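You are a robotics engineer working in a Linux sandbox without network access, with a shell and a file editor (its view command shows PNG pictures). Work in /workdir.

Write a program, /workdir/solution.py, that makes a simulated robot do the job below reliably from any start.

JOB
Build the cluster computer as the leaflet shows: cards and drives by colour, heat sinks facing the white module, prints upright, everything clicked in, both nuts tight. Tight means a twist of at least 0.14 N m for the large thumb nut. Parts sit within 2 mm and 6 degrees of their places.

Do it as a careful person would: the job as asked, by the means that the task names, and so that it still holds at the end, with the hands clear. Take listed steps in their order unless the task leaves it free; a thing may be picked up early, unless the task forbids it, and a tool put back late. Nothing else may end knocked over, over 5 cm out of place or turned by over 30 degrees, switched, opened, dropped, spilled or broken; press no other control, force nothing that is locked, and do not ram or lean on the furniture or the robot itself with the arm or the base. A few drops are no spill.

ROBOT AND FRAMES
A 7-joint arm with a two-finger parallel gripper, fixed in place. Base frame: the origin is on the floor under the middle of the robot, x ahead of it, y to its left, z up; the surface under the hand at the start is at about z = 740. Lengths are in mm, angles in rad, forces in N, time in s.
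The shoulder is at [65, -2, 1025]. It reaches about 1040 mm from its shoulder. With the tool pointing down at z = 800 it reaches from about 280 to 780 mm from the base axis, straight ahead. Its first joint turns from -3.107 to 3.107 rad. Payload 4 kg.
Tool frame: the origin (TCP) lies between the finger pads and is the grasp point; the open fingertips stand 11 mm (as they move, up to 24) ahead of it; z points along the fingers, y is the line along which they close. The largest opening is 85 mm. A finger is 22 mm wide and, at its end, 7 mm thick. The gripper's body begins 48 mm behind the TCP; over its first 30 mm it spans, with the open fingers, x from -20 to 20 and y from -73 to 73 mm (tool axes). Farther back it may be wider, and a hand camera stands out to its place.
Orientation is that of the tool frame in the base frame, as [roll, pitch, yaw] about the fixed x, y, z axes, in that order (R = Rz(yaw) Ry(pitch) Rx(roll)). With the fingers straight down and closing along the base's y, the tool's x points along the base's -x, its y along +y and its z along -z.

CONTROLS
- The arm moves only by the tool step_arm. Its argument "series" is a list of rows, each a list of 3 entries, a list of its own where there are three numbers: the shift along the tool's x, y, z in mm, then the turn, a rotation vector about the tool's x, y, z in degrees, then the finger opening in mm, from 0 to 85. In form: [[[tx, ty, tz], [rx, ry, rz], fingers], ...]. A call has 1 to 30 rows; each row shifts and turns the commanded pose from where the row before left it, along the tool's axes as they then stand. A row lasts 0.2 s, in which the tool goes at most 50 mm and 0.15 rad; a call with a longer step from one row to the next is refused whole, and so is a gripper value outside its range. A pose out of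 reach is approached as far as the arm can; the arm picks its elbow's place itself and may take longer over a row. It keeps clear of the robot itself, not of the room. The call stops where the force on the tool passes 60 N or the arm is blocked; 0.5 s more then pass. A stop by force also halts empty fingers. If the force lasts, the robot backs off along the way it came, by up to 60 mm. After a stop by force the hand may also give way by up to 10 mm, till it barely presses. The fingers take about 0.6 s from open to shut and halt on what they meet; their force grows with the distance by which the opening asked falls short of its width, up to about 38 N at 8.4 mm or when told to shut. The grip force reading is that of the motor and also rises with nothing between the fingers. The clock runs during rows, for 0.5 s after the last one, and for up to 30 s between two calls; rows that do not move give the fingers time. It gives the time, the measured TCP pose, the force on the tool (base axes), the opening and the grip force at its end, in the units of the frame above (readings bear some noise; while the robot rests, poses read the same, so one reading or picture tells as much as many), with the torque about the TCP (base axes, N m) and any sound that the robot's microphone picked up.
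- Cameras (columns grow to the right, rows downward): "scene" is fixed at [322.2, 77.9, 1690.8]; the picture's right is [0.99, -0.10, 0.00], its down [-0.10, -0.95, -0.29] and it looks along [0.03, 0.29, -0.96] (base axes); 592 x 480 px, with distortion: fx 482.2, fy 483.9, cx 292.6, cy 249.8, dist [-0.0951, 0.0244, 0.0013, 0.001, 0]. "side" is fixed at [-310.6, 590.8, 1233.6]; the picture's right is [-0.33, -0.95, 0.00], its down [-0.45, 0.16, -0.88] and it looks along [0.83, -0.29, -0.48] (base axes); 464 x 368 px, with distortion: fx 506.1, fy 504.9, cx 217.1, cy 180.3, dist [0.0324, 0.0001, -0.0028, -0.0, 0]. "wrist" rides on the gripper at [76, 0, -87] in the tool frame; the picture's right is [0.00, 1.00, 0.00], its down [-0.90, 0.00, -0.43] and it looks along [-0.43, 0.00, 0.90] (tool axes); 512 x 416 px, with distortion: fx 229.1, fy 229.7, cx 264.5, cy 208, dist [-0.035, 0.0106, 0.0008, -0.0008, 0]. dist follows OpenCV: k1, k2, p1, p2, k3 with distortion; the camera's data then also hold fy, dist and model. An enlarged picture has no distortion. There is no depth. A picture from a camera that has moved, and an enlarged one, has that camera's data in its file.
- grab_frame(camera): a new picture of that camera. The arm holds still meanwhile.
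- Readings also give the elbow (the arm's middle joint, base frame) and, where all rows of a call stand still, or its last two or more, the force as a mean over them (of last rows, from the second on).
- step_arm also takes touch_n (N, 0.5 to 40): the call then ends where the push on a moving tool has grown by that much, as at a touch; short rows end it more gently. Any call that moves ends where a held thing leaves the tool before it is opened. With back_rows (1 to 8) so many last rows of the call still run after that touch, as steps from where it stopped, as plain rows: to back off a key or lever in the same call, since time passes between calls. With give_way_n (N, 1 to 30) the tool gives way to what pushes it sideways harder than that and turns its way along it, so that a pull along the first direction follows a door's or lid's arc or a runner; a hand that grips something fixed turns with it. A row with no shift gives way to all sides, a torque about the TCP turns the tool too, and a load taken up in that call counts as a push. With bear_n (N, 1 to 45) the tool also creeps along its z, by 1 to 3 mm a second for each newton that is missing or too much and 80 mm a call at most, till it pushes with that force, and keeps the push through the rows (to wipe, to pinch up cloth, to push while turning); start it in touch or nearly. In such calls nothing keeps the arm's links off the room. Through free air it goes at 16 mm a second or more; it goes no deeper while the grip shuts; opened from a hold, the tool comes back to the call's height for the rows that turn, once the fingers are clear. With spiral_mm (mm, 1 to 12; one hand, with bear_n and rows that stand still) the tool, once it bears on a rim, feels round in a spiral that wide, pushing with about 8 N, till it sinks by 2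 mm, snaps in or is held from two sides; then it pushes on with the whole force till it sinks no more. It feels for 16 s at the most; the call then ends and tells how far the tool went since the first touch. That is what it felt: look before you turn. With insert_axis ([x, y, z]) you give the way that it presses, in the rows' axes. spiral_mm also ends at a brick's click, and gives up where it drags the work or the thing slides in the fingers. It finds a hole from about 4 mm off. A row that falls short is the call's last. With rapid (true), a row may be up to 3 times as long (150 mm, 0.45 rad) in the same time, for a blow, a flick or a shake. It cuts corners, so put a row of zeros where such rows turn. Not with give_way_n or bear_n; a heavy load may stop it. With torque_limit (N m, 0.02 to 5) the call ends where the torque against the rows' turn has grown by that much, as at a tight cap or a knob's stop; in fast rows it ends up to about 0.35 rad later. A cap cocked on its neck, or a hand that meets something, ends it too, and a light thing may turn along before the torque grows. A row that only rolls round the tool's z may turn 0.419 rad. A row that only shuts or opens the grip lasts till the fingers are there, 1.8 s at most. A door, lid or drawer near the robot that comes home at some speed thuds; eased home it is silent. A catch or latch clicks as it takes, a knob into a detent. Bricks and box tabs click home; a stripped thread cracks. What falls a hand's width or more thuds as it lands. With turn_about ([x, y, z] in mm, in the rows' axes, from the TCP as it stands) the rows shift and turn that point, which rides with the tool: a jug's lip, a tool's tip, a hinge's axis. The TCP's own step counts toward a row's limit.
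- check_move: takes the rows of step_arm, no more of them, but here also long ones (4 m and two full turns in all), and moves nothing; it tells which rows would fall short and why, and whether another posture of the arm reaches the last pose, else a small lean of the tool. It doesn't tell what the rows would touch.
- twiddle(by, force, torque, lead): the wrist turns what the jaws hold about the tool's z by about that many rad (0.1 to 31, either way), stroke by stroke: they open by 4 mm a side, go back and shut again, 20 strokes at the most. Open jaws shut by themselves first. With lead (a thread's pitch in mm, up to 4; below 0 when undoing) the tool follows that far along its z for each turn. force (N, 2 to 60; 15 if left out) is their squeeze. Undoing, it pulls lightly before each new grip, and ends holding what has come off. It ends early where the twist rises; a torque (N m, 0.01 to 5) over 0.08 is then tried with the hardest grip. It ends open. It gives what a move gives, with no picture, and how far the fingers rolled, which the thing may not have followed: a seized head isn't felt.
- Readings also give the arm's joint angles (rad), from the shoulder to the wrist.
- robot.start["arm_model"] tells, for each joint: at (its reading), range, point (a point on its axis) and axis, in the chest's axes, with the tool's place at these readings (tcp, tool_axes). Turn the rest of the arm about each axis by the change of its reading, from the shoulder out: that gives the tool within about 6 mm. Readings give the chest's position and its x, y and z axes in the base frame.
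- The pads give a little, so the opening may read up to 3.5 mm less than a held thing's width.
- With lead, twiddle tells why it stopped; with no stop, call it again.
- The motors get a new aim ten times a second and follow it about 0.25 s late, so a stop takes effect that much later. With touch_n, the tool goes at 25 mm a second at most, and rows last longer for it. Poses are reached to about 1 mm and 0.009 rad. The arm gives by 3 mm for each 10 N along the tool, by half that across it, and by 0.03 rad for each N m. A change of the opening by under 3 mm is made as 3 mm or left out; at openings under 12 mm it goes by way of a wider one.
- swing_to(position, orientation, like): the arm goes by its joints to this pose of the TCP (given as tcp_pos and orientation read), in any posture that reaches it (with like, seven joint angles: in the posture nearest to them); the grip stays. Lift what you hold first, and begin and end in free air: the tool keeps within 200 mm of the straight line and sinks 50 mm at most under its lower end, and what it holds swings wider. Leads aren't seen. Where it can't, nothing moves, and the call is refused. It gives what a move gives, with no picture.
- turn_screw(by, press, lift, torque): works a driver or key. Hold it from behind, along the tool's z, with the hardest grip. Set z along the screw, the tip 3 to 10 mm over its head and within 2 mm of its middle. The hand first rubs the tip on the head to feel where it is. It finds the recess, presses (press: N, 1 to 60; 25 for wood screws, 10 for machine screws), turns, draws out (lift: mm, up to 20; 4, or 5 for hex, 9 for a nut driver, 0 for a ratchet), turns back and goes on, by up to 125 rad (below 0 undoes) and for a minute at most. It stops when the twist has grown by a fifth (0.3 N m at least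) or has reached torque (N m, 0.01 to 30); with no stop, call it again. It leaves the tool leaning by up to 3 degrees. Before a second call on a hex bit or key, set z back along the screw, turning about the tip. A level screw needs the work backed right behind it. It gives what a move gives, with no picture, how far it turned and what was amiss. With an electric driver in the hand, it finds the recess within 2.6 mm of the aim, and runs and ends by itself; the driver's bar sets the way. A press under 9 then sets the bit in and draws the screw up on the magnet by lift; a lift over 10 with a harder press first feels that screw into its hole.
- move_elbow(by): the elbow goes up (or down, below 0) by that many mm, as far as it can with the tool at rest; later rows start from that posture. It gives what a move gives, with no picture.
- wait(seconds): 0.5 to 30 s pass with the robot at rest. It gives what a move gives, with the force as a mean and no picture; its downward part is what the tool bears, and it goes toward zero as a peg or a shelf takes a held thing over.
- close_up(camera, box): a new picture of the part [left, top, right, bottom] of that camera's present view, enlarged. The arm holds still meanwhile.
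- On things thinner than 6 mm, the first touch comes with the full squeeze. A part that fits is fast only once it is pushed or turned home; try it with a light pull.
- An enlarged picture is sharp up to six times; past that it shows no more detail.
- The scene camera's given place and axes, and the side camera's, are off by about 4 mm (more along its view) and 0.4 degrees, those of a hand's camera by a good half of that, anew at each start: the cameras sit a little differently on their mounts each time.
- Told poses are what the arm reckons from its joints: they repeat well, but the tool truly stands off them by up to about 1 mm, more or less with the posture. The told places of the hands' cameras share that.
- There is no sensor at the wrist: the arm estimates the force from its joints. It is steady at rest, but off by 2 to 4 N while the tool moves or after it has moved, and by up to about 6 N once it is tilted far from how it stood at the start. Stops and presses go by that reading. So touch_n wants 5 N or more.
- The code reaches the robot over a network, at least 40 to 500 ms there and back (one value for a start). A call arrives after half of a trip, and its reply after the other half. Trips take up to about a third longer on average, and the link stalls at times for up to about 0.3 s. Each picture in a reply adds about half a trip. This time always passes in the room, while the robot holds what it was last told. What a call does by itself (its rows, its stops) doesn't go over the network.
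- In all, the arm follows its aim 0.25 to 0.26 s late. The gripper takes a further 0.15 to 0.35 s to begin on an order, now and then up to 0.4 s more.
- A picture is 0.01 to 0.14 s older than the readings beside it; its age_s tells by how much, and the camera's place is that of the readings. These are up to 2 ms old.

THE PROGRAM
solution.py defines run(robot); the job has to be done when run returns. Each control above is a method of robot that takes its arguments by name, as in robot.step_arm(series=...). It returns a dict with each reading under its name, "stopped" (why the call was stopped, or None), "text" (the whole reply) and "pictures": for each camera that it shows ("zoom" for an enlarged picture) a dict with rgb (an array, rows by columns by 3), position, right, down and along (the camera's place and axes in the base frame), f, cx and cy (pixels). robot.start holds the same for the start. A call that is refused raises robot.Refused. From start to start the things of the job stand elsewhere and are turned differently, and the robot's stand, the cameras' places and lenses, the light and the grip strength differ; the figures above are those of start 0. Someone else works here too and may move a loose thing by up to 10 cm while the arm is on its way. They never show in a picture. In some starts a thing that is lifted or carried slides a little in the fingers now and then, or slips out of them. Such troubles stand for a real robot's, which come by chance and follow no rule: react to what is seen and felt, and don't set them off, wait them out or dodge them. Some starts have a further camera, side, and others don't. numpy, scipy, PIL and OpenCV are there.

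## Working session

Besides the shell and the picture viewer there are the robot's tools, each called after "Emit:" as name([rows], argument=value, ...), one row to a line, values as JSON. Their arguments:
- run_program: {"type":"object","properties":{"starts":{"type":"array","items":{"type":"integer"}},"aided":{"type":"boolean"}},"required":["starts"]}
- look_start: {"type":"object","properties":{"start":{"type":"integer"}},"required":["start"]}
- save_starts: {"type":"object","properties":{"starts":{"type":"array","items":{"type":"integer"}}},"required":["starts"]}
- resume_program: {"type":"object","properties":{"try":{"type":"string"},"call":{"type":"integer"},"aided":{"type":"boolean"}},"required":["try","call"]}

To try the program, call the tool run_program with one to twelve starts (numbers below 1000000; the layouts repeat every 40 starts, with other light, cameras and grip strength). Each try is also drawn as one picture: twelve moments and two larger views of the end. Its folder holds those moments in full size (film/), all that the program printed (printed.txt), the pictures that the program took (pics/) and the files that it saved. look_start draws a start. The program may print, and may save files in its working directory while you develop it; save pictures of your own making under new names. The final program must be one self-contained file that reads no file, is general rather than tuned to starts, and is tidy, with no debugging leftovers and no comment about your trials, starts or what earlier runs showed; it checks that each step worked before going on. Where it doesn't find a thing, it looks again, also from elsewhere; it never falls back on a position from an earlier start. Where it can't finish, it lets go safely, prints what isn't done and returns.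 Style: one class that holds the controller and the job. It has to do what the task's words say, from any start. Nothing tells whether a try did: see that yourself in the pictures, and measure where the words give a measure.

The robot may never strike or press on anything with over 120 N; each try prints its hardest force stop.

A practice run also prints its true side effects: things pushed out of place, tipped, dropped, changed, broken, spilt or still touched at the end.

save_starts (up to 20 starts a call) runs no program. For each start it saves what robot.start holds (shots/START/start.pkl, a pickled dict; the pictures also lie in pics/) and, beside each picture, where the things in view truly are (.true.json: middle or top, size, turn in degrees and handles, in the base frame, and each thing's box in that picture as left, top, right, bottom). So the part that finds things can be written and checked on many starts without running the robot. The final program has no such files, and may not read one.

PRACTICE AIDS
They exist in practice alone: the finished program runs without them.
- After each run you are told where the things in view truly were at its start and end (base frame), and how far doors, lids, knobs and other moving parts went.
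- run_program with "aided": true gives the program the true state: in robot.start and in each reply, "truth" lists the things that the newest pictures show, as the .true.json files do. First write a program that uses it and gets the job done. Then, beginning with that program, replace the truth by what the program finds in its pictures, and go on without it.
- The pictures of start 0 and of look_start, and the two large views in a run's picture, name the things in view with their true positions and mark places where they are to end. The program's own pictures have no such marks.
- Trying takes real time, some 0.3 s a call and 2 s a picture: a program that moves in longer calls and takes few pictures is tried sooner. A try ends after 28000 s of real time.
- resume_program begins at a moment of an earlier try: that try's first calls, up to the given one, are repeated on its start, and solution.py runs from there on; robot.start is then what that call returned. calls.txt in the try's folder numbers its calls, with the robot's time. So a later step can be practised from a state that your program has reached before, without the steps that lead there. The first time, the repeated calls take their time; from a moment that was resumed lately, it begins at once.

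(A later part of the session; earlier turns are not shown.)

```bash
cd /workdir; cat src/c_find.py
```

```text
# ---------------------------------------------------------------- finding things by their colours
# A tone is the logarithm of the brightness and of the ratios of red and of blue to green, less that of the mat.

GREY = np.array([0.05, -0.025])
HUES = {'red': (-5, 14, 0.4), 'orange': (-46, 12, 0.42), 'brown': (-39, 12, 0.15), 'yellow': (-80, 12, 0.35),
        'gold': (-72, 14, 0.25), 'green': (-141, 15, 0.3), 'board': (-135, 25, 0.13), 'blue': (141, 20, 0.3),
        'navy': (131, 30, 0.1)}
ALIKE = {'board': 'green', 'black': 'sooty'}
GAPS = {'brown': 6, 'sooty': 6, 'gold': 4}


def ramp(values, low, high):
    return np.clip((values - low) / (high - low), 0, 1)


def tones(image):
    logs = np.log(image + 8.0)
    return np.stack([logs.mean(-1), logs[..., 0] - logs[..., 1], logs[..., 2] - logs[..., 1]], -1)


def mat_tone(views):
    """The tone of the bluish grey that most of the pictures' area shows."""
    values = np.vstack([tones(view.image[::6, ::6]).reshape(-1, 3) for view in views])
    values = values[(norm(values[:, 1:] - (-0.06, 0.04)) < 0.2) & (values[:, 0] > 4.3)]
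    if len(values) < 100:
        return np.array([5.0, -0.06, 0.04])
    trials = values[::len(values) // 100]
    counts = np.array([(norm((values - trial) / (5, 1, 1)) < 0.025).sum() for trial in trials])
    return trials[np.argmax(counts * np.exp(2 * trials[:, 0] + 8 * (trials[:, 2] - trials[:, 1])))]


def likeness(tone, colour):
    """How well tones suit the name of a colour, from 0 to 1."""
    light, tint = tone[..., 0], tone[..., 1:] - GREY
    strength = np.hypot(tint[..., 0], tint[..., 1])
    if colour in HUES:
        hue, span, least = HUES[colour]
        off = np.degrees(abs(wrap(np.arctan2(tint[..., 1], tint[..., 0]) - np.radians(hue))))
        match = ramp(off, span + 10, span) * ramp(strength, 0.7 * least, 1.3 * least)
        return match * ramp(light, -0.1, -0.22) * ramp(strength, 0.45, 0.3) if colour == 'navy' else match
    plain = ramp(strength, 0.2, 0.13)
    if colour == 'white':
        return plain * ramp(tone[..., 1] - tone[..., 2], 0.055, 0.105) * ramp(light, -0.9, -0.6)
    if colour == 'silver':
        return plain * ramp(light, -0.4, 0.0)
    if colour == 'black':
        return plain * ramp(light, -0.35, -0.6)
    if colour == 'sooty':
        return np.maximum(likeness(tone, 'black'), likeness(tone, 'brown'))
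    if colour == 'dark':
        return ramp(light, -0.25, -0.55) * ramp(strength, 0.5, 0.3)
    if colour in ('mat', 'lit mat'):
        return ramp(np.hypot(tone[..., 1], tone[..., 2]), 0.07, 0.04) * ramp(light - 0.3 * (colour != 'mat'), -0.8, -0.55)
    return plain * ramp(light, -1.1, -0.7)


def disc(view, diameter):
    """A disc of so many mm on the table, in a picture's pixels."""
    width = int(diameter * view.f / view.range) | 1
    return cv2.getStructuringElement(cv2.MORPH_ELLIPSE, (width, width))


def colour_map(view, colour):
    """A picture's likeness to a colour.

    'open' is where it shows the room and not the hand, and 'gleam' a narrow shine of metal. The fan's colours
    are taken without the wires of its grille, and a nut's without the stripes of its rim.
    """
    if colour not in view.maps:
        if colour == 'open':
            view.maps[colour] = np.ones(view.image.shape[:2], np.float32)
            for body, at in view.cover:
                for solid in body.solids:
                    points = apply(at, np.vstack([solid.corners, skin(solid)]))
                    points = points[apply(inv(view.camera), points)[:, 2] > 5]
                    if len(points):
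                        cv2.fillConvexPoly(view.maps[colour], cv2.convexHull(project(view, points).astype(np.int32)), 0)
            view.maps[colour] = cv2.erode(view.maps[colour], np.ones((5, 5)))
        elif colour == 'gleam':
            ridges = cv2.morphologyEx(tones(view.image)[..., 0], cv2.MORPH_TOPHAT, disc(view, 16))
            view.maps[colour] = (ramp(ridges, 0.04, 0.2) * colour_map(view, 'grey')).astype(np.float32)
        else:
            view.maps[colour] = likeness(tones(view.image) - view.mat, colour).astype(np.float32)
            if colour in GAPS:
                view.maps[colour] = cv2.morphologyEx(view.maps[colour], cv2.MORPH_CLOSE, disc(view, GAPS[colour]))
    return view.maps[colour]


def from_above(views, colour, corner, cell, count, heights):
    """A map of where a colour fills all of the given heights, as a mean over the pictures, and their number."""
    total, seen = np.zeros((2, count, count), np.float32)
    for view in views:
        lens = np.array([[view.f, 0, view.centre[0]], [0, view.f, view.centre[1]], [0, 0, 1]]) @ inv(view.camera)[:3]
        warps = [lens @ np.array([[cell, 0, corner[0]], [0, cell, corner[1]], [0, 0, z], [0, 0, 1]]) for z in heights]
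        shown, filled = (np.min([cv2.warpPerspective(colour_map(view, name), warp, (count, count),
                                                     flags=cv2.INTER_LINEAR | cv2.WARP_INVERSE_MAP)
                                 for warp in warps], 0) for name in ('open', colour))
        total += shown * filled
        seen += shown
    return total / (seen + 0.5), seen


def sightings(key, rest, views, centre, radius, most):
    """The likeliest poses of a thing that rests on the table in a given way, and how its patch of colour stands out."""
    half, middle = abs(rest[:3, :3]) @ key.half, apply(rest, key.centre)
    cell = max(1.0, half[:2].min() / 4)
    corner, count = centre[:2] - radius, int(2 * radius / cell)
    heights = centre[2] + middle[2] + (np.array([-0.8, 0.8]) * half[2] if half[2] > 2 else np.zeros(1))
    filled, _ = from_above(views, key.colour, corner, cell, count, heights)
    margin = max(3.0, half[:2].min() / 2)
    steps = cell * np.arange(-int((norm(half[:2]) + 2 * margin) / cell), int((norm(half[:2]) + 2 * margin) / cell) + 1)
    grid = np.stack(np.meshgrid(steps, steps), -1)
    upright = key.round and abs(rest[2, 2]) > 0.9
    yaws = np.linspace(0, np.pi, 1 if upright else int(np.clip(8 * half[:2].max() / half[:2].min(), 18, 36)), False)
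    best, best_yaw = np.zeros((2, count, count), np.float32)
    for yaw in yaws:
        outside = norm(grid) - half[0] if upright else (abs(grid @ pose(turn=yaw * Z)[:2, :2]) - half[:2]).max(-1)
        inner, outer = outside < -0.3, (outside > 0.7) & (outside < 0.7 + margin)
        score = cv2.filter2D(filled, -1, inner / inner.sum() - outer / outer.sum())
        best_yaw[score > best], best = yaw, np.maximum(best, score)
    peaks = np.argwhere((best > 0.12) & (best == cv2.dilate(best, np.ones((9, 9)))))
    peaks = peaks[norm(cell * peaks - radius) < radius]
    peaks = sorted(peaks, key=lambda peak: -best[tuple(peak)])[:most]
    return [(pose(np.r_[corner + cell * peak[::-1], centre[2]], float(best_yaw[tuple(peak)]) * Z)
             @ pose(-middle * (1, 1, 0)) @ rest, best[tuple(peak)]) for peak in peaks]


def face_points(solid, count=4):
    """Points spread over a solid's faces, count by count on each, and the normals there."""
    shares = np.array(list(product((2 * np.arange(count) + 1) / count - 1, repeat=2)))
    normals = np.repeat(np.vstack([np.eye(3), -np.eye(3)]), len(shares), 0)
    points = np.vstack([np.insert(shares, k, side, 1) for side in (1, -1) for k in range(3)])
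    if solid.round:
        points[:, :2] = unit(points[:, :2]) * np.where(normals[:, 2:] == 0, 1, 0.7)
        normals[:, :2] = points[:, :2] * (normals[:, 2:] == 0)
    return solid.centre + points * solid.half, normals


def colour_match(thing, at, views, others=()):
    """How well the pictures show a shape's colours where they should, from 0 to 1.

    A dark plug or a brown rotor counts only where the thing has fallen over and bares it.
    """
    matches = []
    for solid in thing.solids:
        if solid.colour and (solid.colour not in ('dark', 'brown') or at[2, 2] < 0.8):
            points, normals = face_points(solid)
            total = weight = 0.0
            for view in views:
                eye = apply(inv(at), view.camera[:3, 3])
                facing = (unit(eye - points) * normals).sum(1)
                keep = np.flatnonzero(facing > 0.15)
                keep = keep[in_sight(points[keep], at, view, others)]
                keep = keep[~hidden(points[keep], eye, thing.solids, own=True)]
                if len(keep):
                    pixels = project(view, apply(at, points[keep]))[None]
                    total += sample(colour_map(view, solid.colour), pixels)[0] @ facing[keep] ** 2
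                    weight += facing[keep] @ facing[keep]
            if weight > 0.1:
                matches.append(total / weight)
    return (np.mean(matches) + np.min(matches)) / 2 if matches else 0.0


def fin_evidence(at, view):
    """Over zero where a card shows stripes just if its heat sink faces the camera; zero where the picture can't tell."""
    eye = apply(inv(at), view.camera[:3, 3]) - 38 * Z
    if abs(unit(eye)[0]) < 0.35 or view.f / norm(eye) < 1.8:
        return 0.0
    side, heights = np.sign(eye[0]), np.arange(31, 46, 0.3)
    points = np.array([[(10 * side, y, z) for y in range(-12, 13)] for z in heights])
    levels = tones(sample(view.image, project(view, apply(at, points))))[..., 0].mean(1)
    levels -= np.polyval(np.polyfit(heights, levels, 2), heights)
    return side * min(abs(np.mean(levels * np.exp(2j * np.pi * heights / FIN_PITCH))) - 0.02, 0.02)


def darkness(places, at, view, others):
    """How much darker a picture shows places on a guide than 6 mm to either side; nan if too few are in sight."""
    rows = np.array(list(places))[:, None] + np.outer((-6, 0, 6), X)
    shown = np.isin(np.arange(3 * len(rows)), in_sight(rows.reshape(-1, 3), at, view, others)).reshape(-1, 3).all(1)
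    levels = tones(sample(view.image, project(view, apply(at, rows))))[shown, :, 0]
    return np.median(np.median(levels, 1) - levels[:, 1]) if 2 * shown.sum() >= len(rows) else np.nan


def guide_evidence(at, view, others):
    """Two figures, over zero where a guide shows its grooves and its pin holes on the sides where they should be."""
    def marked(xs, ys, zs, most):
        return min(abs(darkness(product(xs, ys, zs), at, view, others)), most)

    eye = apply(inv(at), view.camera[:3, 3]) - 20.5 * Z
    side, end = np.sign(eye[1:])
    side_slant, end_slant = side * unit(eye - 6 * side * Y)[1], end * unit(eye - 20.5 * end * Z)[2]
    slots, height = SLOTS.values(), [20.5 + 20.5 * end]
    grooves = side * (marked(slots, [6 * side], (8, 20, 32), 0.2) - 0.1) * side_slant * (side_slant > 0.25)
    notches = (marked(slots, [4.5], height, 0.3) - marked(slots, [-4.5], height, 0.3)) * end_slant * (end_slant > 0.15)
    holes = end * (0.06 - marked((-26, 26), (-1, 0, 1), height, 0.12)) * end_slant * (end_slant > 0.15)
    return np.nan_to_num([np.nansum([grooves, notches]), holes])


def facing(part, at, views, others):
    """How much more a part's shade, lettering, fins or grooves show where they should than half a turn away."""
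    if part.kind == 'guide':
        return 0.02 + sum(guide_evidence(at, view, others)[0] for view in views)
    if part.shade is None:
        return 0.0
    if part.kind == 'card' and at[2, 2] < 0.8:
        return sum(fin_evidence(at, view) for view in views if len(in_sight(38 * Z[None], at, view, others)))
    levels = []
    for points in (part.shade, part.shade * (-1, -1, 1)):
        values = []
        for view in views:
            keep = in_sight(points, at, view, others)
            keep = keep[~hidden(points[keep], apply(inv(at), view.camera[:3, 3]), part.shape.solids, own=True)]
            if len(keep):
                values += list(tones(sample(view.image, project(view, apply(at, points[keep]))[None]))[0, :, 0])
        if len(values) < len(points) / 2:
            return 0.0
        levels.append(-abs(np.diff(values)).mean() if part.kind == 'module' else np.mean(values))
    return levels[1] - levels[0]


def best_views(thing, at, views, most=3):
    """Those pictures that show most of a shape, in most detail."""
    points = thing.skin[::4]
    worth = [len(in_sight(points, at, view, ())) ** 2 * view.f / norm(view.camera[:3, 3] - at[:3, 3]) for view in views]
    return [views[k] for k in np.argsort(worth)[::-1][:most] if worth[k] > 0.2 * max(worth) and worth[k] > 0]


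def settle(part, at, views, others, spread, tilt=None):
    """Fits a loose thing to pictures, and rates the result by its edges and its colours."""
    best = best_views(part.shape, at, views)
    tilt = tilt or (0.1 if part.kind == 'backplane' else 0.004 if abs(at[2, :3]).max() > 0.9999 else 0.02)
    frame = pose(apply(at, part.shape.middle))
    spin = 1e-4 if part.turns > 2 and abs(at[2, 2]) > 0.99 else spread / max(part.shape.radius, 20)
    found = fit(part.shape, at, best, others, (spread, spread, 0.6 + 30 * tilt, tilt, tilt, spin), frame,
                (spread, spread / 2, 0.6, 0.3))
    shade = facing(part, found.at, views, others)
    inverted = part.kind == 'guide' and part.upset and sum(guide_evidence(found.at, view, others)[1] for view in views) < -0.01
    if shade < 0 or inverted:
        turn = pose(turn=np.pi * (shade < 0) * Z) @ about(part.shape.middle, np.pi * inverted * Y)
        found = fit(part.shape, found.at @ turn, best, others, (1, 1, 0.6 + 30 * tilt, tilt, tilt, spin), frame, (0.6, 0.3))
    found.match, found.shade = colour_match(part.shape, found.at, views, others), min(abs(shade), 0.25)
    found.score = found.support * min(1.0, found.match / (part.vivid if at[2, 2] > 0.8 else 0.85))
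    return found


def resettle(part, views, others):
    """Fits a thing anew to pictures, and tells whether it has been knocked askew since it was last seen."""
    same = settle(part, part.at, views, others, 3.0)
    askew = max((settle(part, part.at @ pose(turn=slope * Y), views, others, 4.0, 0.15) for slope in (0, -0.15, 0.15)),
                key=lambda found: found.score)
    same.knocked, askew.knocked = False, True
    return askew if askew.score > max(same.score + 0.1, 0.5) else same


def taken(part, at, others):
    """Whether a part at this pose would be where another thing is, or where it has been mistaken before."""
    spot = apply(at, part.key.centre)
    return (any(distance(apply(inv(frame), spot)[None], other) < 2 for other, frame in others)
            or any(norm(spot - decoy) < 8 for decoy in part.decoys))


def search(part, rests, views, centre, radius, others):
    """The places of a thing round a point on the table that are worth a thought, the best rated first."""
    guesses = []
    for rest in rests:
        for at, contrast in sightings(part.key, rest, views, centre, radius, 40):
            if not taken(part, at, others):
                spot = apply(at, part.key.centre)
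                shown = [view for view in views if len(in_sight(part.shape.corners, at, view, ()))]
                for turn in (0, np.pi) if part.kind in ('chassis', 'backplane', 'card') else (0,):
                    guess = about(spot, turn * Z) @ at
                    guesses.append((contrast * colour_match(part.shape, guess, shown), guess, shown))
    places = [settle(part, guess @ pose(turn=slope * Y), shown, others, max(3.0, part.shape.radius / 25))
              for promise, guess, shown in sorted(guesses, key=lambda entry: -entry[0])[:10] if promise > 0.04
              for slope in ((0, -0.15, 0.15, -0.3, 0.3) if part.kind == 'backplane' else (0,))]
    return sorted(places, key=lambda found: -found.score)


def silhouette_rating(thing, views):
    """A function that rates many poses of a shape by how its colours fill its outline in pictures, and end there."""
    body, probes = thing.solids[0], []
    halo = SimpleNamespace(**{**vars(body), 'half': body.half + 2.5})
    for solid, share in [(body, 1.8), (halo, -0.8)] + [(solid, 0.3) for solid in thing.solids[1:] if solid.colour]:
        count = 6 if solid.colour == body.colour else 3
        points, normals = face_points(solid, count)
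        faces, whole = solid.half.prod() / solid.half, body if solid is halo else solid
        weights = share * (abs(normals) @ faces) * 2 / count ** 2 / sum(whole.half.prod() / whole.half)
        maps = [cv2.GaussianBlur(colour_map(view, solid.colour.replace('grey', 'gleam')) * colour_map(view, 'open'),
                                 (0, 0), view.f / view.range) - (solid.colour != body.colour) for view in views]
        probes.append((np.float32(points - body.centre).T, np.float32(normals).T, np.float32(weights), maps))

    def rating(places, turns):
        total, seen = 0.0, 0.5
        for number, view in enumerate(views):
            middles = np.float32(apply(inv(view.camera), places))
            shown = cv2.remap(colour_map(view, 'open'), np.float32(project(view, places))[None], None, cv2.INTER_NEAREST)[0]
            axes = np.float32(view.camera[:3, :3].T @ turns)
            toward = -(unit(middles)[:, None] @ axes)[:, 0]
            for points, normals, weights, maps in probes:
                local = (axes.reshape(-1, 3) @ points).reshape(len(places), 3, -1) + middles[..., None]
                columns, rows = (np.float32(view.centre[k]) + np.float32(view.f) * local[:, k] / local[:, 2] for k in (0, 1))
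                values = cv2.remap(maps[number], columns, rows, cv2.INTER_LINEAR)
                total += shown * ((values * (toward @ normals).clip(0)) @ weights)
            seen += shown
        return total / seen
    return rating


def tumbles(thing, views, centre, radius):
    """Poses of any attitude and height at which a shape suits the colours of pictures, the best first.

    Many random poses, where the pictures agree on the colour of its body, are each improved by random steps.
    """
    random, body, cell = np.random.default_rng(0), thing.solids[0], 3.0
    corner, silhouettes = centre - (radius, radius, 0), silhouette_rating(thing, views)

    def rating(places, turns):
        matrices = turns.as_matrix()
        lowest = (matrices[:, 2] @ (thing.corners - body.centre).T).min(1) + places[:, 2] - centre[2]
        return silhouettes(places, matrices) + lowest.clip(None, 0) / 30

    filled = np.array([from_above(views, body.colour.replace('grey', 'gleam'), corner, cell, int(2 * radius / cell),
                                  [centre[2] + height])[0] for height in np.arange(0, 130, cell)], float).T ** 6
    chance = (filled / (gaussian_filter(filled, body.half.max() / cell) + 0.002) + 1e-9).ravel()
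    places = corner + cell * np.c_[np.unravel_index(random.choice(chance.size, 1000, p=chance / chance.sum()), filled.shape)]
    turns = Rotation.from_quat(random.normal(size=(len(places), 4)))
    ratings = rating(places, turns)
    for size in np.geomspace(1, 0.1, 90):
        shifts, spins = random.normal(0, size, (2, *places.shape)) * (random.random((2, *places.shape)) < 0.5)
        shifted = places + turns.apply(shifts * (3 + body.half / 4))
        turned = turns * Rotation.from_rotvec(0.5 * spins)
        trial = rating(shifted, turned)
        better = trial > ratings
        places[better], turns[better], ratings[better] = shifted[better], turned[better], trial[better]
    return [pose(places[k], turns[k].as_matrix()) @ pose(-body.centre) for k in np.argsort(-ratings) if ratings[k] > 0.03]


def unexplained(view, colour, others):
    """A copy of a picture in which a colour counts for little where known things account for it."""
    weight = np.ones(view.image.shape[:2], np.float32)
    solids = [(apply(at, solid.corners), solid.colour) for thing, at in others for solid in thing.solids]
    for corners, own in sorted(solids, key=lambda solid: solid[0][:, 2].max()):
        if apply(inv(view.camera), corners)[:, 2].min() > 20:
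            cv2.fillConvexPoly(weight, cv2.convexHull(project(view, corners).astype(np.int32)),
                               0.3 if colour in (own, ALIKE.get(own)) else 1.0)
    return SimpleNamespace(**{**vars(view), 'maps': {**view.maps, colour: colour_map(view, colour) * weight}})


def could_rest(part, at, table, others):
    """Whether a part at this pose is clear of the table and of other things, yet near enough to one of them."""
    height = apply(at, part.shape.corners)[:, 2].min() - table
    core = apply(at, part.shape.solids[0].centre + np.vstack([0 * Z, 0.7 * np.diag(part.shape.solids[0].half),
                                                              -0.7 * np.diag(part.shape.solids[0].half)]))
    return (height > -3 and (bool(part.spare) or at[2, 2] > 0.5)
            and all(distance(apply(inv(frame), core), other) > -1 for other, frame in others)
            and (height < 25 or clearance(part.shape, at, others, 5) < 5))


def search_fallen(part, views, centre, radius, others, starts=()):
    """Like search, for a part that may lie or lean in any way; starts are poses to try among the others."""
    body, guesses = part.shape.solids[0], []
    views = [unexplained(view, body.colour, others) for view in views]
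    for at in tumbles(part.shape, views, centre, radius):
        near = [guess for guess in guesses if norm(apply(guess, body.centre) - apply(at, body.centre)) < 25]
        if (len(guesses) < 40 and len(near) < 14
                and all(norm(apply(guess, part.shape.corners) - apply(at, part.shape.corners)).max() > 7 for guess in near)
                and not taken(part, at, others) and could_rest(part, at, centre[2] - 3, others)):
            guesses.append(at)
    standing = [found for height in {0, part.stand}
                for found in search(part, [pose(height * Z)], views, centre, radius, others)[:2]]
    if part.kind == 'pillar':
        guesses += [found.at @ about(part.key.centre, 0.22 * np.array([np.cos(way), np.sin(way), 0]))
                    for found in standing for way in np.arange(6) * np.pi / 3]
    places = [settle(part, righted(part, at), views, others, 3.0, 0.15) for at in guesses + list(starts)]
    places = sorted(places + standing, key=lambda found: -found.score)
    guesses = [found.at @ about(body.centre, np.pi * axis) for found in places[:4] for axis in (X, Y, Z, 0 * Z)]
    if part.kind == 'nut':
        guesses += [pose(apply(found.at, body.centre), yaw * Z) @ pose(turn=np.pi / 2 * Y) @ pose(-body.centre)
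                    for found in places[:3] for yaw in np.arange(16) * np.pi / 8]
    places += [settle(part, righted(part, at), views, others, 2.0, 0.1) for at in guesses]
    lying = []
    for found, up in product(sorted(places, key=lambda found: -found.score)[:12], part.ups):
        at = resting(part, found.at, up, centre[2])
        if (abs(found.at[2, :3] @ up) > 0.3 or part.kind == 'drive') and abs(apply(at - found.at, body.centre)[2]) < 9:
            if all(norm(apply(at - other, part.shape.corners)).max() > 3 for other in lying):
                lying.append(at)
    for at in lying:
        found = settle(part, at, views, others, 3.0, 0.004)
        height = apply(found.at, part.shape.corners)[:, 2].min() - centre[2]
        if abs(height) < 2:
            found.at, found.score = raised(found.at, -height), 1.08 * found.score
        places.append(found)
    places = [found for found in places if could_rest(part, found.at, centre[2], others) and not taken(part, found.at, others)]
    return sorted(places, key=lambda found: -found.score * (1 + 0.5 * found.shade * (part.kind != 'card')))


def ground_map(views, centre, things):
    """A map of how high things stand round a point on the table, and the roomiest spots on the mat.

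    Whatever is neither known nor bare mat is taken for a low thing.
    """
    cell, count = 4.0, 250
    corner = centre[:2] - cell * count / 2
    heights = np.where(from_above(views, 'lit mat', corner, cell, count, [centre[2]])[0] > 0.4, 0, 20).astype(np.float32)
    for body, at in things:
        for solid in body.solids:
            points = apply(at, solid.corners)
            outline = cv2.convexHull(np.rint((points[:, :2] - corner) / cell).astype(np.int32))
            heights = np.maximum(heights, cv2.fillConvexPoly(0 * heights, outline, points[:, 2].max() - centre[2]))
    places = corner + cell * np.stack(np.meshgrid(*[np.arange(count)] * 2), -1)
    room = cell * cv2.distanceTransform((heights == 0).astype(np.uint8), cv2.DIST_L2, 5)
    worth = room.clip(0, 70) - (abs(norm(places - SHOULDER[:2]) - 500) - 80).clip(0) / 3
    spots = []
    for _ in range(3):
        spots.append(np.r_[places[np.unravel_index(worth.argmax(), worth.shape)], centre[2]])
        worth[norm(places - spots[-1][:2]) < 90] = -np.inf
    return SimpleNamespace(corner=corner, cell=cell, spots=spots, table=centre[2],
                           heights=cv2.dilate(heights, np.ones((3, 3))))


def crowding(ground, points):
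    """How deep points reach into what stands on the table, all told."""
    cells = np.rint((points[:, :2] - ground.corner) / ground.cell).astype(int).clip(0, len(ground.heights) - 1)
    heights = ground.heights[cells[:, 1], cells[:, 0]]
    return ((heights + 8 - points[:, 2] + ground.table).clip(0) * (heights > 0)).sum()


def leaflet(views, centre):
    """The most evident leaflet behind a point, searched as a sloping sheet of white; None if there is none."""
    cell, count, slope = 6.0, 260, np.radians(60)
    corner, heights = centre[:2] - cell * count / 2, (0, 8, 30, 70, 130)
    maps = []
    for height in heights:
        (white, seen), (mat, _) = (from_above(views, colour, corner, cell, count, [centre[2] + height])
                                   for colour in ('white', 'mat'))
        maps.append(white - 0.3 * seen.clip(0, 1) - 2 * mat if height else -2 * white)
    steps = cell * np.arange(-36, 37)
    grid = np.stack(np.meshgrid(steps, steps), -1)
    best, foot = 0.0, None
    for yaw in bearing(centre) - np.pi / 2 + np.arange(-0.8, 0.8, 0.04):
        along, back = np.moveaxis(grid @ pose(turn=yaw * Z)[:2, :2], -1, 0)
        score = 0.0
        for height, evidence in zip(heights, maps):
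            row = ramp(abs(back - (height / np.tan(slope) if height else -12)), 8, 0) * (abs(along) < LEAFLET_WIDTH / 2)
            score += cv2.filter2D(evidence, -1, row / row.sum())
        if score.max() > best:
            peak = np.unravel_index(score.argmax(), score.shape)
            best, foot = score.max(), pose(np.r_[corner + cell * np.array(peak[::-1]), centre[2]], yaw * Z)
    if foot is None:
        return None
    found = fit(leaflet_shape(3), foot @ pose(turn=slope * X), views, (), (10, 10, 2, 0.01, 1e-3, 0.04), foot,
                (10, 5, 2.5, 1.2))
    return found.at if best * found.support > 0.22 else None
```

```bash
cd /workdir; sed -n 1,430p src/d_job.py
```

```text
# ---------------------------------------------------------------- the controller and the job

SURE = 0.48        # the rating from which a sighting counts as the thing itself
LIGHT_TOUCH = 8.0  # N
NUT_TWIST = 0.22   # N m, safely over what counts as tight
NUT_PITCH = 0.7    # mm
REGRIP = 3.0       # what setting a part down counts against an awkward grip
SEATED = (0.7, 0.7, 2, 0.02, 0.02, 0.02)  # how far off its pose a part in its seat may be


class Trouble(Exception):
    """A step that didn't work out."""


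class Builder:
    """Moves the arm, looks through its cameras and builds the kit, one part after the other."""

    def __init__(self, robot):
        self.robot = robot
        self.table = 740.0
        self.chassis = None
        self.chassis_shape = chassis_shape()
        self.parts = kit()
        self.leaflets = []
        self.surveys = 0
        self.held = self.hold = self.in_hand = self.gripped = self.dropped = None
        self.stage = self.ground = None
        self.snags = []
        self.clicked = False
        self.sightings = []
        self.camera_error = np.eye(4)
        self.bias = np.zeros(3)
        self.mat = None
        self.note(robot.start)
        self.gap = min(85.0, robot.start['finger_gap'])
        wrist = robot.start['pictures']['wrist']
        self.mount = inv(self.tool) @ self.camera_pose(wrist)
        self.lens = self.view_of(wrist)

    # ------------------------------------------------------------ moving

    def note(self, reply):
        """Takes in the readings of a reply, and notices the loss of a held part."""
        self.state = reply
        self.tool = pose(reply['tcp_pos'] + self.bias, Rotation.from_euler('xyz', reply['orientation']).as_matrix())
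        self.listen(reply)
        if self.held and (reply['finger_gap'] < self.hold.width - 5 or 'left the tool' in (reply['stopped'] or '')):
            part, self.dropped, self.held = self.held, self.tool[:3, 3], None
            part.at, part.hint, part.upset, part.decoys = None, self.tool[:3, 3], True, []
            raise Trouble('it slipped out of the fingers')

    def listen(self, reply):
        self.clicked |= any(line.startswith('heard') and ('snap' in line or 'click' in line)
                            for line in reply['text'].splitlines())

    def follow(self, poses, **options):
        """Leads the tool through closely spaced poses; tells whether it got to the last one."""
        poses = [self.tool] + poses
        steps = [offset(a, b) for a, b in zip(poses, poses[1:])]
        rows = [[step[:3].round(3).tolist(), np.degrees(step[3:]).round(3).tolist(), float(self.gap)] for step in steps]
        for first in range(0, len(rows), 30):
            self.note(self.robot.step_arm(series=rows[first:first + 30], **options))
            miss = offset(poses[min(first + 30, len(rows))], self.tool)
            if self.state['stopped'] or norm(miss[:3]) > 8 or norm(miss[3:]) > 0.05:
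                return False
        return True

    def move(self, *goals, stride=45.0, pause=0, **options):
        """Moves the tool to one pose after the other, then rests for some rows."""
        poses = [self.tool]
        for goal in goals:
            twist = np.clip(self.state['joint angles'][6], -1, 1) if len(poses) == 1 else 0.0
            poses += path(poses[-1], goal, stride, twist)
        return self.follow(poses[1:] + [poses[-1]] * pause, **options)

    def nudge(self, goal, **options):
        """A fine move; it leaves out a turn that is too small for the arm to make."""
        if norm(offset(self.tool, goal)[3:]) < 0.009:
            point = self.in_hand[:3, 3] if self.held else np.zeros(3)
            goal = pose(apply(goal, point) - apply(self.tool, point)) @ self.tool
        return self.move(goal, **options)

    def set_gap(self, gap):
        self.gap = gap
        self.move(pause=1)

    def draw_back(self, distance):
        """Takes the hand up and out; a second go makes up for a stop by the force that is still on it."""
        clear = drawn_in(backed(self.tool, distance))
        return self.move(clear, stride=20) or self.move(clear, stride=20)

    def aloft(self, tool, extra=0.0):
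        """The pose over a given one at which the hand and its load pass over all but the leaflets."""
        tops = [apply(at, body.corners)[:, 2].max() for body, at in self.surroundings(tall=False)]
        lowest = min(apply(at, body.corners)[:, 2].min() for body, at in self.load(tool))
        return drawn_in(raised(tool, max(max(tops + [self.table + 100]) + 20 + extra - lowest, 0)))

    def load(self, tool):
        """The hand and what it holds, each as a shape and its pose."""
        if self.held:
            return [(hand_shape(self.hold.width), tool), (self.held.shape, tool @ self.in_hand)]
        return [(hand_shape(round(self.gap)), tool)]

    def clear_of_leaflets(self, tool):
        return all(clearance(body, at, self.leaflets) > 10 for body, at in self.load(tool))

    def travel(self, goal):
        """Goes to a pose by way of free air."""
        step = offset(self.tool, goal)
        way = [goal]
        if norm(step[:3]) > 25 or norm(step[3:]) > 0.2:
            for extra in range(0, 200, 40):
                way = [self.aloft(self.tool, extra), self.aloft(goal, extra), goal]
                if all(map(self.clear_of_leaflets, path(way[0], way[1], 25)[:-1])):
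                    break
        if not self.move(*way):
            raise Trouble('the arm was held up on its way')

    def swing(self, tool):
        """Goes to a pose in free air by the joints, so that the elbow ends up straight over the arm."""
        direction, *_, twist = posture(tool)
        try:
            self.note(self.robot.swing_to(position=tool[:3, 3].tolist(),
                                          orientation=Rotation.from_matrix(tool[:3, :3]).as_euler('xyz').tolist(),
                                          like=[direction, 0.4, 0.0, 1.4, 0.0, 1.3, twist]))
        except self.robot.Refused:
            self.travel(tool)

    # ------------------------------------------------------------ looking

    @staticmethod
    def camera_pose(picture):
        axes = np.c_[picture['right'], picture['down'], picture['along']]
        return pose(picture['position'], Rotation.from_matrix(axes).as_matrix())

    def view_of(self, picture):
        return SimpleNamespace(camera=self.camera_pose(picture), f=picture['f'], cover=[], rgb=picture['rgb'],
                               maps={}, mat=self.mat, range=picture['position'][2] - self.table,
                               centre=np.array([picture['cx'], picture['cy']]),
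                               image=cv2.GaussianBlur(picture['rgb'].astype(np.float32), (0, 0), 1.0))

    def look(self, points):
        """An enlarged picture from the wrist that shows these points."""
        self.lens.camera = self.tool @ self.mount
        size = np.array(self.lens.image.shape[1::-1])
        pixels = np.clip(project(self.lens, points), 0, size)
        middle, half = (pixels.max(0) + pixels.min(0)) / 2, np.maximum(np.ptp(pixels, axis=0) / 2 + 4, size / 12)
        return self.enlarge(np.r_[np.clip(middle - half, 0, size - 40), np.clip(middle + half, 40, size)])

    def look_round(self, bottom=0.57):
        """Two enlarged pictures that show what the wrist camera sees past the fingers."""
        size = np.tile(self.lens.image.shape[1::-1], 2)
        return [self.enlarge(size * (left, bottom - 0.57, left + 0.57, bottom)) for left in (0, 0.43)]

    def enlarge(self, box):
        reply = self.robot.close_up(camera='wrist', box=[int(value) for value in box])
        self.listen(reply)
        view = self.view_of(reply['pictures']['zoom'])
        view.told = view.camera
        self.reckon(view.told)
        view.tool = self.tool
        view.camera = view.told @ self.camera_error
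        view.cover = [(hand_shape(round(min(self.state['finger_gap'], 85)), False), self.tool)] + self.leaflets
        return view

    def reckon(self, camera):
        """Reconciles the tool's readings with the told places of the wrist camera, which are steadier."""
        self.sightings.append((self.tool[:3, :3], camera[:3, 3] - self.state['tcp_pos'],
                               self.tool[:3, :3].T @ camera[:3, :3]))
        turns, gaps, mounts = map(np.array, zip(*self.sightings))
        terms = np.vstack([np.c_[turn, np.eye(3)] for turn in turns] + [0.2 * np.eye(6)[:3]])
        solution = np.linalg.lstsq(terms, np.r_[gaps.ravel(), 0.2 * CAMERA_MOUNT], rcond=None)[0]
        self.mount, self.bias = pose(solution[:3], Rotation.from_matrix(mounts.mean(0)).as_matrix()), solution[3:]
        self.tool = camera @ inv(self.mount)

    def viewpoint(self, target, twist, height, slant=0.15):
        """The tool pose from which the camera, about this high over a point, has it well clear of the fingers."""
        for height in height + np.arange(0, 200, 25):
            tool = pointing_down((0, 0, 0), bearing(target) + twist)
            tool[:3, 3] = target + height * Z - apply(tool @ self.mount, (0, 0, 0)) + slant * height * tool[:3, 0]
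            tool = leaned(tool, target)
            if all(clearance(body, at, self.surroundings()) > 10 for body, at in self.load(tool)):
                break
        return tool

    def peer(self, target, twist, height):
        """Pictures of the table round a point."""
        self.travel(self.viewpoint(target, twist, height))
        return self.look_round()

    # ------------------------------------------------------------ knowing where things are

    def surroundings(self, apart_from=None, tall=True):
        """The known things on the table, each as a shape and its pose."""
        things = [(part.shape, part.at) for part in self.parts
                  if part.at is not None and part is not apart_from and part is not self.held]
        if self.chassis is not None:
            things.append((self.chassis_shape, self.chassis))
        return things + (self.leaflets if tall else [])

    def assembly(self):
        """The chassis with all that is built into it, as one shape."""
        return joined([(self.chassis_shape, np.eye(4))] + [(part.shape, part.seat) for part in self.parts if part.done])

    def place_chassis(self, at):
        self.chassis = pose(np.r_[at[:2, 3], self.table], heading(at) * Z)
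        for part in self.parts:
            if part.done:
                part.at = self.chassis @ part.seat

    def spot_chassis(self, views, centre, radius):
        """Searches pictures for the chassis; tells whether they show it."""
        places = search(model('chassis', self.assembly(), self.chassis_shape.solids[0]), [np.eye(4)], views, centre,
                        radius, ())
        if places and places[0].score > 0.4:
            self.place_chassis(places[0].at)
            return True
        return False

    def find_chassis(self):
        """Looks for the chassis, first in the direction in which the scene camera looks."""
        scene = self.camera_pose(self.robot.start['pictures']['scene'])
        ahead = bearing(apply(scene, (self.table - scene[2, 3]) / scene[2, 2] * Z))
        for turn, radius in ((0, 500), (-0.5, 560), (0.5, 560), (0, 380), (-1.1, 480), (1.1, 480), (0, 660)):
            spot = apply(pose(SHOULDER * (1, 1, 0), (ahead + turn) * Z), (radius, 0, self.table))
            self.swing(self.viewpoint(spot, 0, 420))
            views = self.look_round()
            for view in views:
                view.mat = mat_tone(views)
            if self.spot_chassis(views, spot, 400):
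                return
        raise Trouble('the chassis is nowhere to be seen')

    def calibrate(self):
        """Measures the chassis from several sides, and with it how the wrist camera sits on its mount."""
        centre = apply(self.chassis, (0, 10, 10))
        views = []
        for twist, height in ((-2.0, 230), (-0.7, 290), (0.7, 230), (2.0, 290)):
            self.travel(self.viewpoint(centre, twist, height))
            views.append(self.look(bounds(self.chassis_shape, self.chassis, 5)))
            if len(views) == 1:
                self.chassis = fit(self.chassis_shape, self.chassis, views, (), (10, 10, 1, 0.001, 0.001, 0.1),
                                   widths=(6, 3, 1.5, 0.8)).at
        stiffness = np.diag(np.array([20, 20, 0.5, 1e-4, 1e-4, 0.1, 3, 3, 3, 0.005, 0.005, 0.005]) ** -2.0)
        start, step = pose(np.r_[self.chassis[:2, 3], self.table], heading(self.chassis) * Z), np.zeros(12)
        for width in (2.5, 1.5, 0.8, 0.5, 0.3):
            searches = [edge_search(self.chassis_shape, self.chassis, view, (), 3 * width) for view in views]
            for _ in range(4):
                normal, pull = stiffness.copy(), -stiffness @ step
                for found in filter(None, searches):
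                    error, trust = edge_errors(found, self.chassis, width)
                    slopes = np.c_[edge_slopes(found, self.chassis, self.chassis),
                                   -edge_slopes(found, self.chassis, found.view.camera)]
                    normal += (slopes.T * trust * 0.15 / width) @ slopes
                    pull += (slopes.T * trust * 0.15 / width) @ error
                step += np.linalg.solve(normal, pull)
                self.chassis, self.camera_error = moved(start, step[:6]), moved(np.eye(4), step[6:])
                for view in views:
                    view.camera = view.told @ self.camera_error
        self.table, self.mat = self.chassis[2, 3], mat_tone(views)

    def look_about(self):
        """Pictures from all round the chassis, each time from other places."""
        centre = self.chassis[:3, 3]
        frame = pose(centre, (bearing(centre) + 0.35 * (self.surveys % 3)) * Z)
        self.surveys += 1
        places = ((-100, 160, 0), (70, 220, 0.6), (230, 150, 0), (230, -130, 0), (60, -170, -0.6), (-100, -130, 0))
        return [view for outward, left, twist in places for view in self.peer(apply(frame, (outward, left, 0)), twist, 400)]

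    def survey(self):
        """Looks for the leaflets and the loose parts."""
        centre, views = self.chassis[:3, 3], self.look_about()
        while self.surveys == 1 and len(self.leaflets) < 3 and (at := leaflet(views, centre)) is not None:
            self.leaflets.append((leaflet_shape(130, 3), at))
            for view in views:
                view.cover.append(self.leaflets[-1])
                view.maps.pop('open', None)
        self.review(views, centre, 480)
        self.identify([part for part in self.parts if part.at is None and not part.upset], views, centre, 480)
        self.ground = ground_map(views, centre, self.surroundings())

    def review(self, views, centre, radius, after_fall=False):
        """Checks the loose parts round a point against new pictures; a falling part may have knocked them."""
        for part in self.parts:
            if part.at is not None and not part.seated and norm((part.at[:3, 3] - centre)[:2]) < radius:
                found = resettle(part, views, self.surroundings(apart_from=part))
                if found.score < (0.45 if after_fall else 0.3):
                    part.at, part.hint, part.upset = None, part.at[:3, 3], part.upset or after_fall
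                elif found.knocked:
                    part.at, part.hint, part.upset = found.at, found.at[:3, 3], True

    def identify(self, parts, views, centre, radius):
        """Gives lost parts the best rated places in the pictures; like parts tend to stand together."""
        def rank(pair):
            found, part = pair
            company = any(other.kind == part.kind and 15 < norm((near.at - found.at)[:3, 3]) < 100
                          for near, other in pairs if near.score > 0.4 and other is not part)
            return norm((found.at[:3, 3] - centre)[:2]) / 2000 - found.score - 0.15 * company

        others = self.surroundings()
        places = {part.name: part for part in parts}
        places = {name: search(part, [pose(part.stand * Z)], views, centre, radius, others) for name, part in places.items()}
        pairs = [(found, part) for part in parts for found in places[part.name] if found.score > 0.15]
        doubtful = set()
        for found, part in sorted(pairs, key=rank):
            if part.at is None and id(part) not in doubtful and not taken(part, found.at, self.surroundings()):
                if found.score > SURE:
                    part.at, part.hint = found.at, None
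                else:
                    part.hint = found.at[:3, 3]
                    doubtful.add(id(part))
        for part in parts:
            if part.at is not None and facing(part, part.at, views, self.surroundings(apart_from=part)) < 0:
                part.at = part.at @ pose(turn=np.pi * Z)
            if all(other.at is not None for other in parts if other.name == part.name) and not part.decoys:
                part.decoys = [apply(found.at, part.key.centre) for found in places[part.name]
                               if norm((found.at - part.at)[:3, 3]) > 30 and not taken(part, found.at, self.surroundings())]

    def examine(self, part, guess):
        """Looks closely, from three sides, at a part that may lie in any way; gives the best rated pose or None."""
        middle, views = apply(guess, part.shape.middle), []
        for twist in (-2.0, 0.0, 2.0):
            self.travel(self.viewpoint(middle, twist, 230, 0.45))
            views.append(self.look(middle + SIGNS * (part.shape.radius + 8)))
        places = search_fallen(part, views, np.r_[middle[:2], self.table], part.shape.radius + 20,
                               self.surroundings(apart_from=part), [guess])
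        return places[0] if places and places[0].score > SURE + 0.07 * (part.kind != 'card') else None

    def track_down(self, part, views, centre, radius):
        """Examines the places where pictures seem to show a fallen part, and gives it the best of them."""
        tried, results = [], []
        for found in search_fallen(part, views, centre, radius, self.surroundings(apart_from=part)):
            middle = apply(found.at, part.shape.middle)
            if found.score > 0.2 and len(tried) < 4 and all(norm(middle - other) > 20 + part.shape.radius / 2 for other in tried):
                tried.append(middle)
                results += filter(None, [self.examine(part, found.at)])
                if results and results[-1].score > 0.68:
                    break
        if results:
            part.at = max(results, key=lambda found: found.score).at

    def inspect_hint(self, part):
        """Takes a closer look round the place where a part may be."""
        if part.at is None and part.hint is not None:
            spot, part.hint = np.r_[part.hint[:2], self.table], None
            views = []
            for twist in (-1.7, 0.0, 1.7) if part.upset else (-1.0, 1.0):
                self.travel(self.viewpoint(spot, twist, 310, 0.35))
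                views += self.look_round(0.7)
            if part.upset:
                self.review(views, spot, 130, after_fall=True)
                self.track_down(part, views, spot, 220)
            else:
                self.identify([part], views, spot, 180)

    def hunt(self, part):
        """Looks for a part until its place is known: first where it may be, then all over the mat."""
        hint = part.hint
        self.inspect_hint(part)
        if part.at is None and not part.upset:
            self.survey()
            self.inspect_hint(part)
            if part.at is None:
                part.hint, part.upset, part.decoys = hint, True, []
                self.inspect_hint(part)
        if part.at is None:
            self.track_down(part, self.look_about(), self.chassis[:3, 3], 420)
        if part.at is None:
            part.hint, part.upset, part.decoys = hint, False, []
            raise Trouble('it is nowhere to be seen')

    # ------------------------------------------------------------ choosing a grip

    def strain(self, tool, width, gap, others=(), lift=30):
        """How awkward a tool pose is for closing from a gap to a width: infinite if out of reach or without room."""
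        hand = hand_shape(round(gap))
        if (hand.corners @ tool[2, :3]).min() + tool[2, 3] < self.table + 0.5:
            return np.inf
        if not (in_reach(tool) and in_reach(backed(tool, lift))):
            return np.inf
        room = 8.0
        for body, back in ((hand, 0), (hand, 25), (hand, 55), (hand_shape(width - 1), 0)) if others else ():
            room = clearance(body, backed(tool, back), others, room)
            if room < 0.5:
                return np.inf
        snags = sum(1 + 1.5 * (snag[:3, 2] @ tool[:3, 2] > 0.95) for snag in self.snags
                    if norm(apply(snag, 20 * Z) - apply(tool, 20 * Z)) < 12 and abs(snag[:3, 1] @ tool[:3, 1]) > 0.97)
        return (8 - room) / 8 + 2 * lean(tool) + max(0, abs(posture(tool)[5]) - 2.2) + snags

    def strain_on_mat(self, tool, width, gap, others=()):
        """Like strain, with regard to all that the map of the table shows under the back of the hand."""
        cost = self.strain(tool, width, gap, others)
        if cost < np.inf:
            points = hand_shape(round(gap)).skin[::4]
            cost += crowding(self.ground, apply(tool, points[points[:, 2] < -10])) / 100
        return cost

    def best_pose(self, part, at, tool, width, gap, lift=30):
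        """Of the like poses of a part at a place, the least awkward for a given hold, and how awkward it is."""
        others = self.surroundings(apart_from=part)
        choices = [at @ pose(turn=2 * np.pi * turn / part.turns * Z) for turn in range(part.turns)]
        choices.sort(key=lambda choice: abs(posture(choice @ tool)[5] - posture(self.tool)[5]))
        best = (np.inf, None)
        for rank, choice in enumerate(choices):
            if best[0] > 0.05 * rank:
                cost = 0.05 * rank + self.strain(choice @ tool, width, gap, others, lift)
                best = min(best, (cost, choice), key=lambda pair: pair[0])
        return best

    def strain_at_seat(self, part, tool, width):
        return self.best_pose(part, self.chassis @ part.seat, tool, width, width + 6, part.entry + 10)[0]

    def plan(self, part):
        """Chooses the hold that suits both where a part is and its seat, or else the first step of a detour."""
        best, least, self.stage = None, np.inf, None
        for hold in sorted(part.holds, key=lambda hold: hold.cost):
            if hold.cost < least and part.at[2, 2] > 0.8:
                cost, source = self.best_pose(part, part.at, hold.grip, hold.width, hold.gap)
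                if hold.cost + cost < least:
                    cost += self.strain_at_seat(part, hold.tool, hold.width)
                    if hold.cost + cost < least:
                        best, least = (hold, source), hold.cost + cost
        if best:
            self.hold, part.at = best
        elif not (part.upset and self.plan_detour(part)):
            part.at, part.hint, part.upset = None, part.at[:3, 3], True
            raise Trouble('the hand has no room to take it')
```

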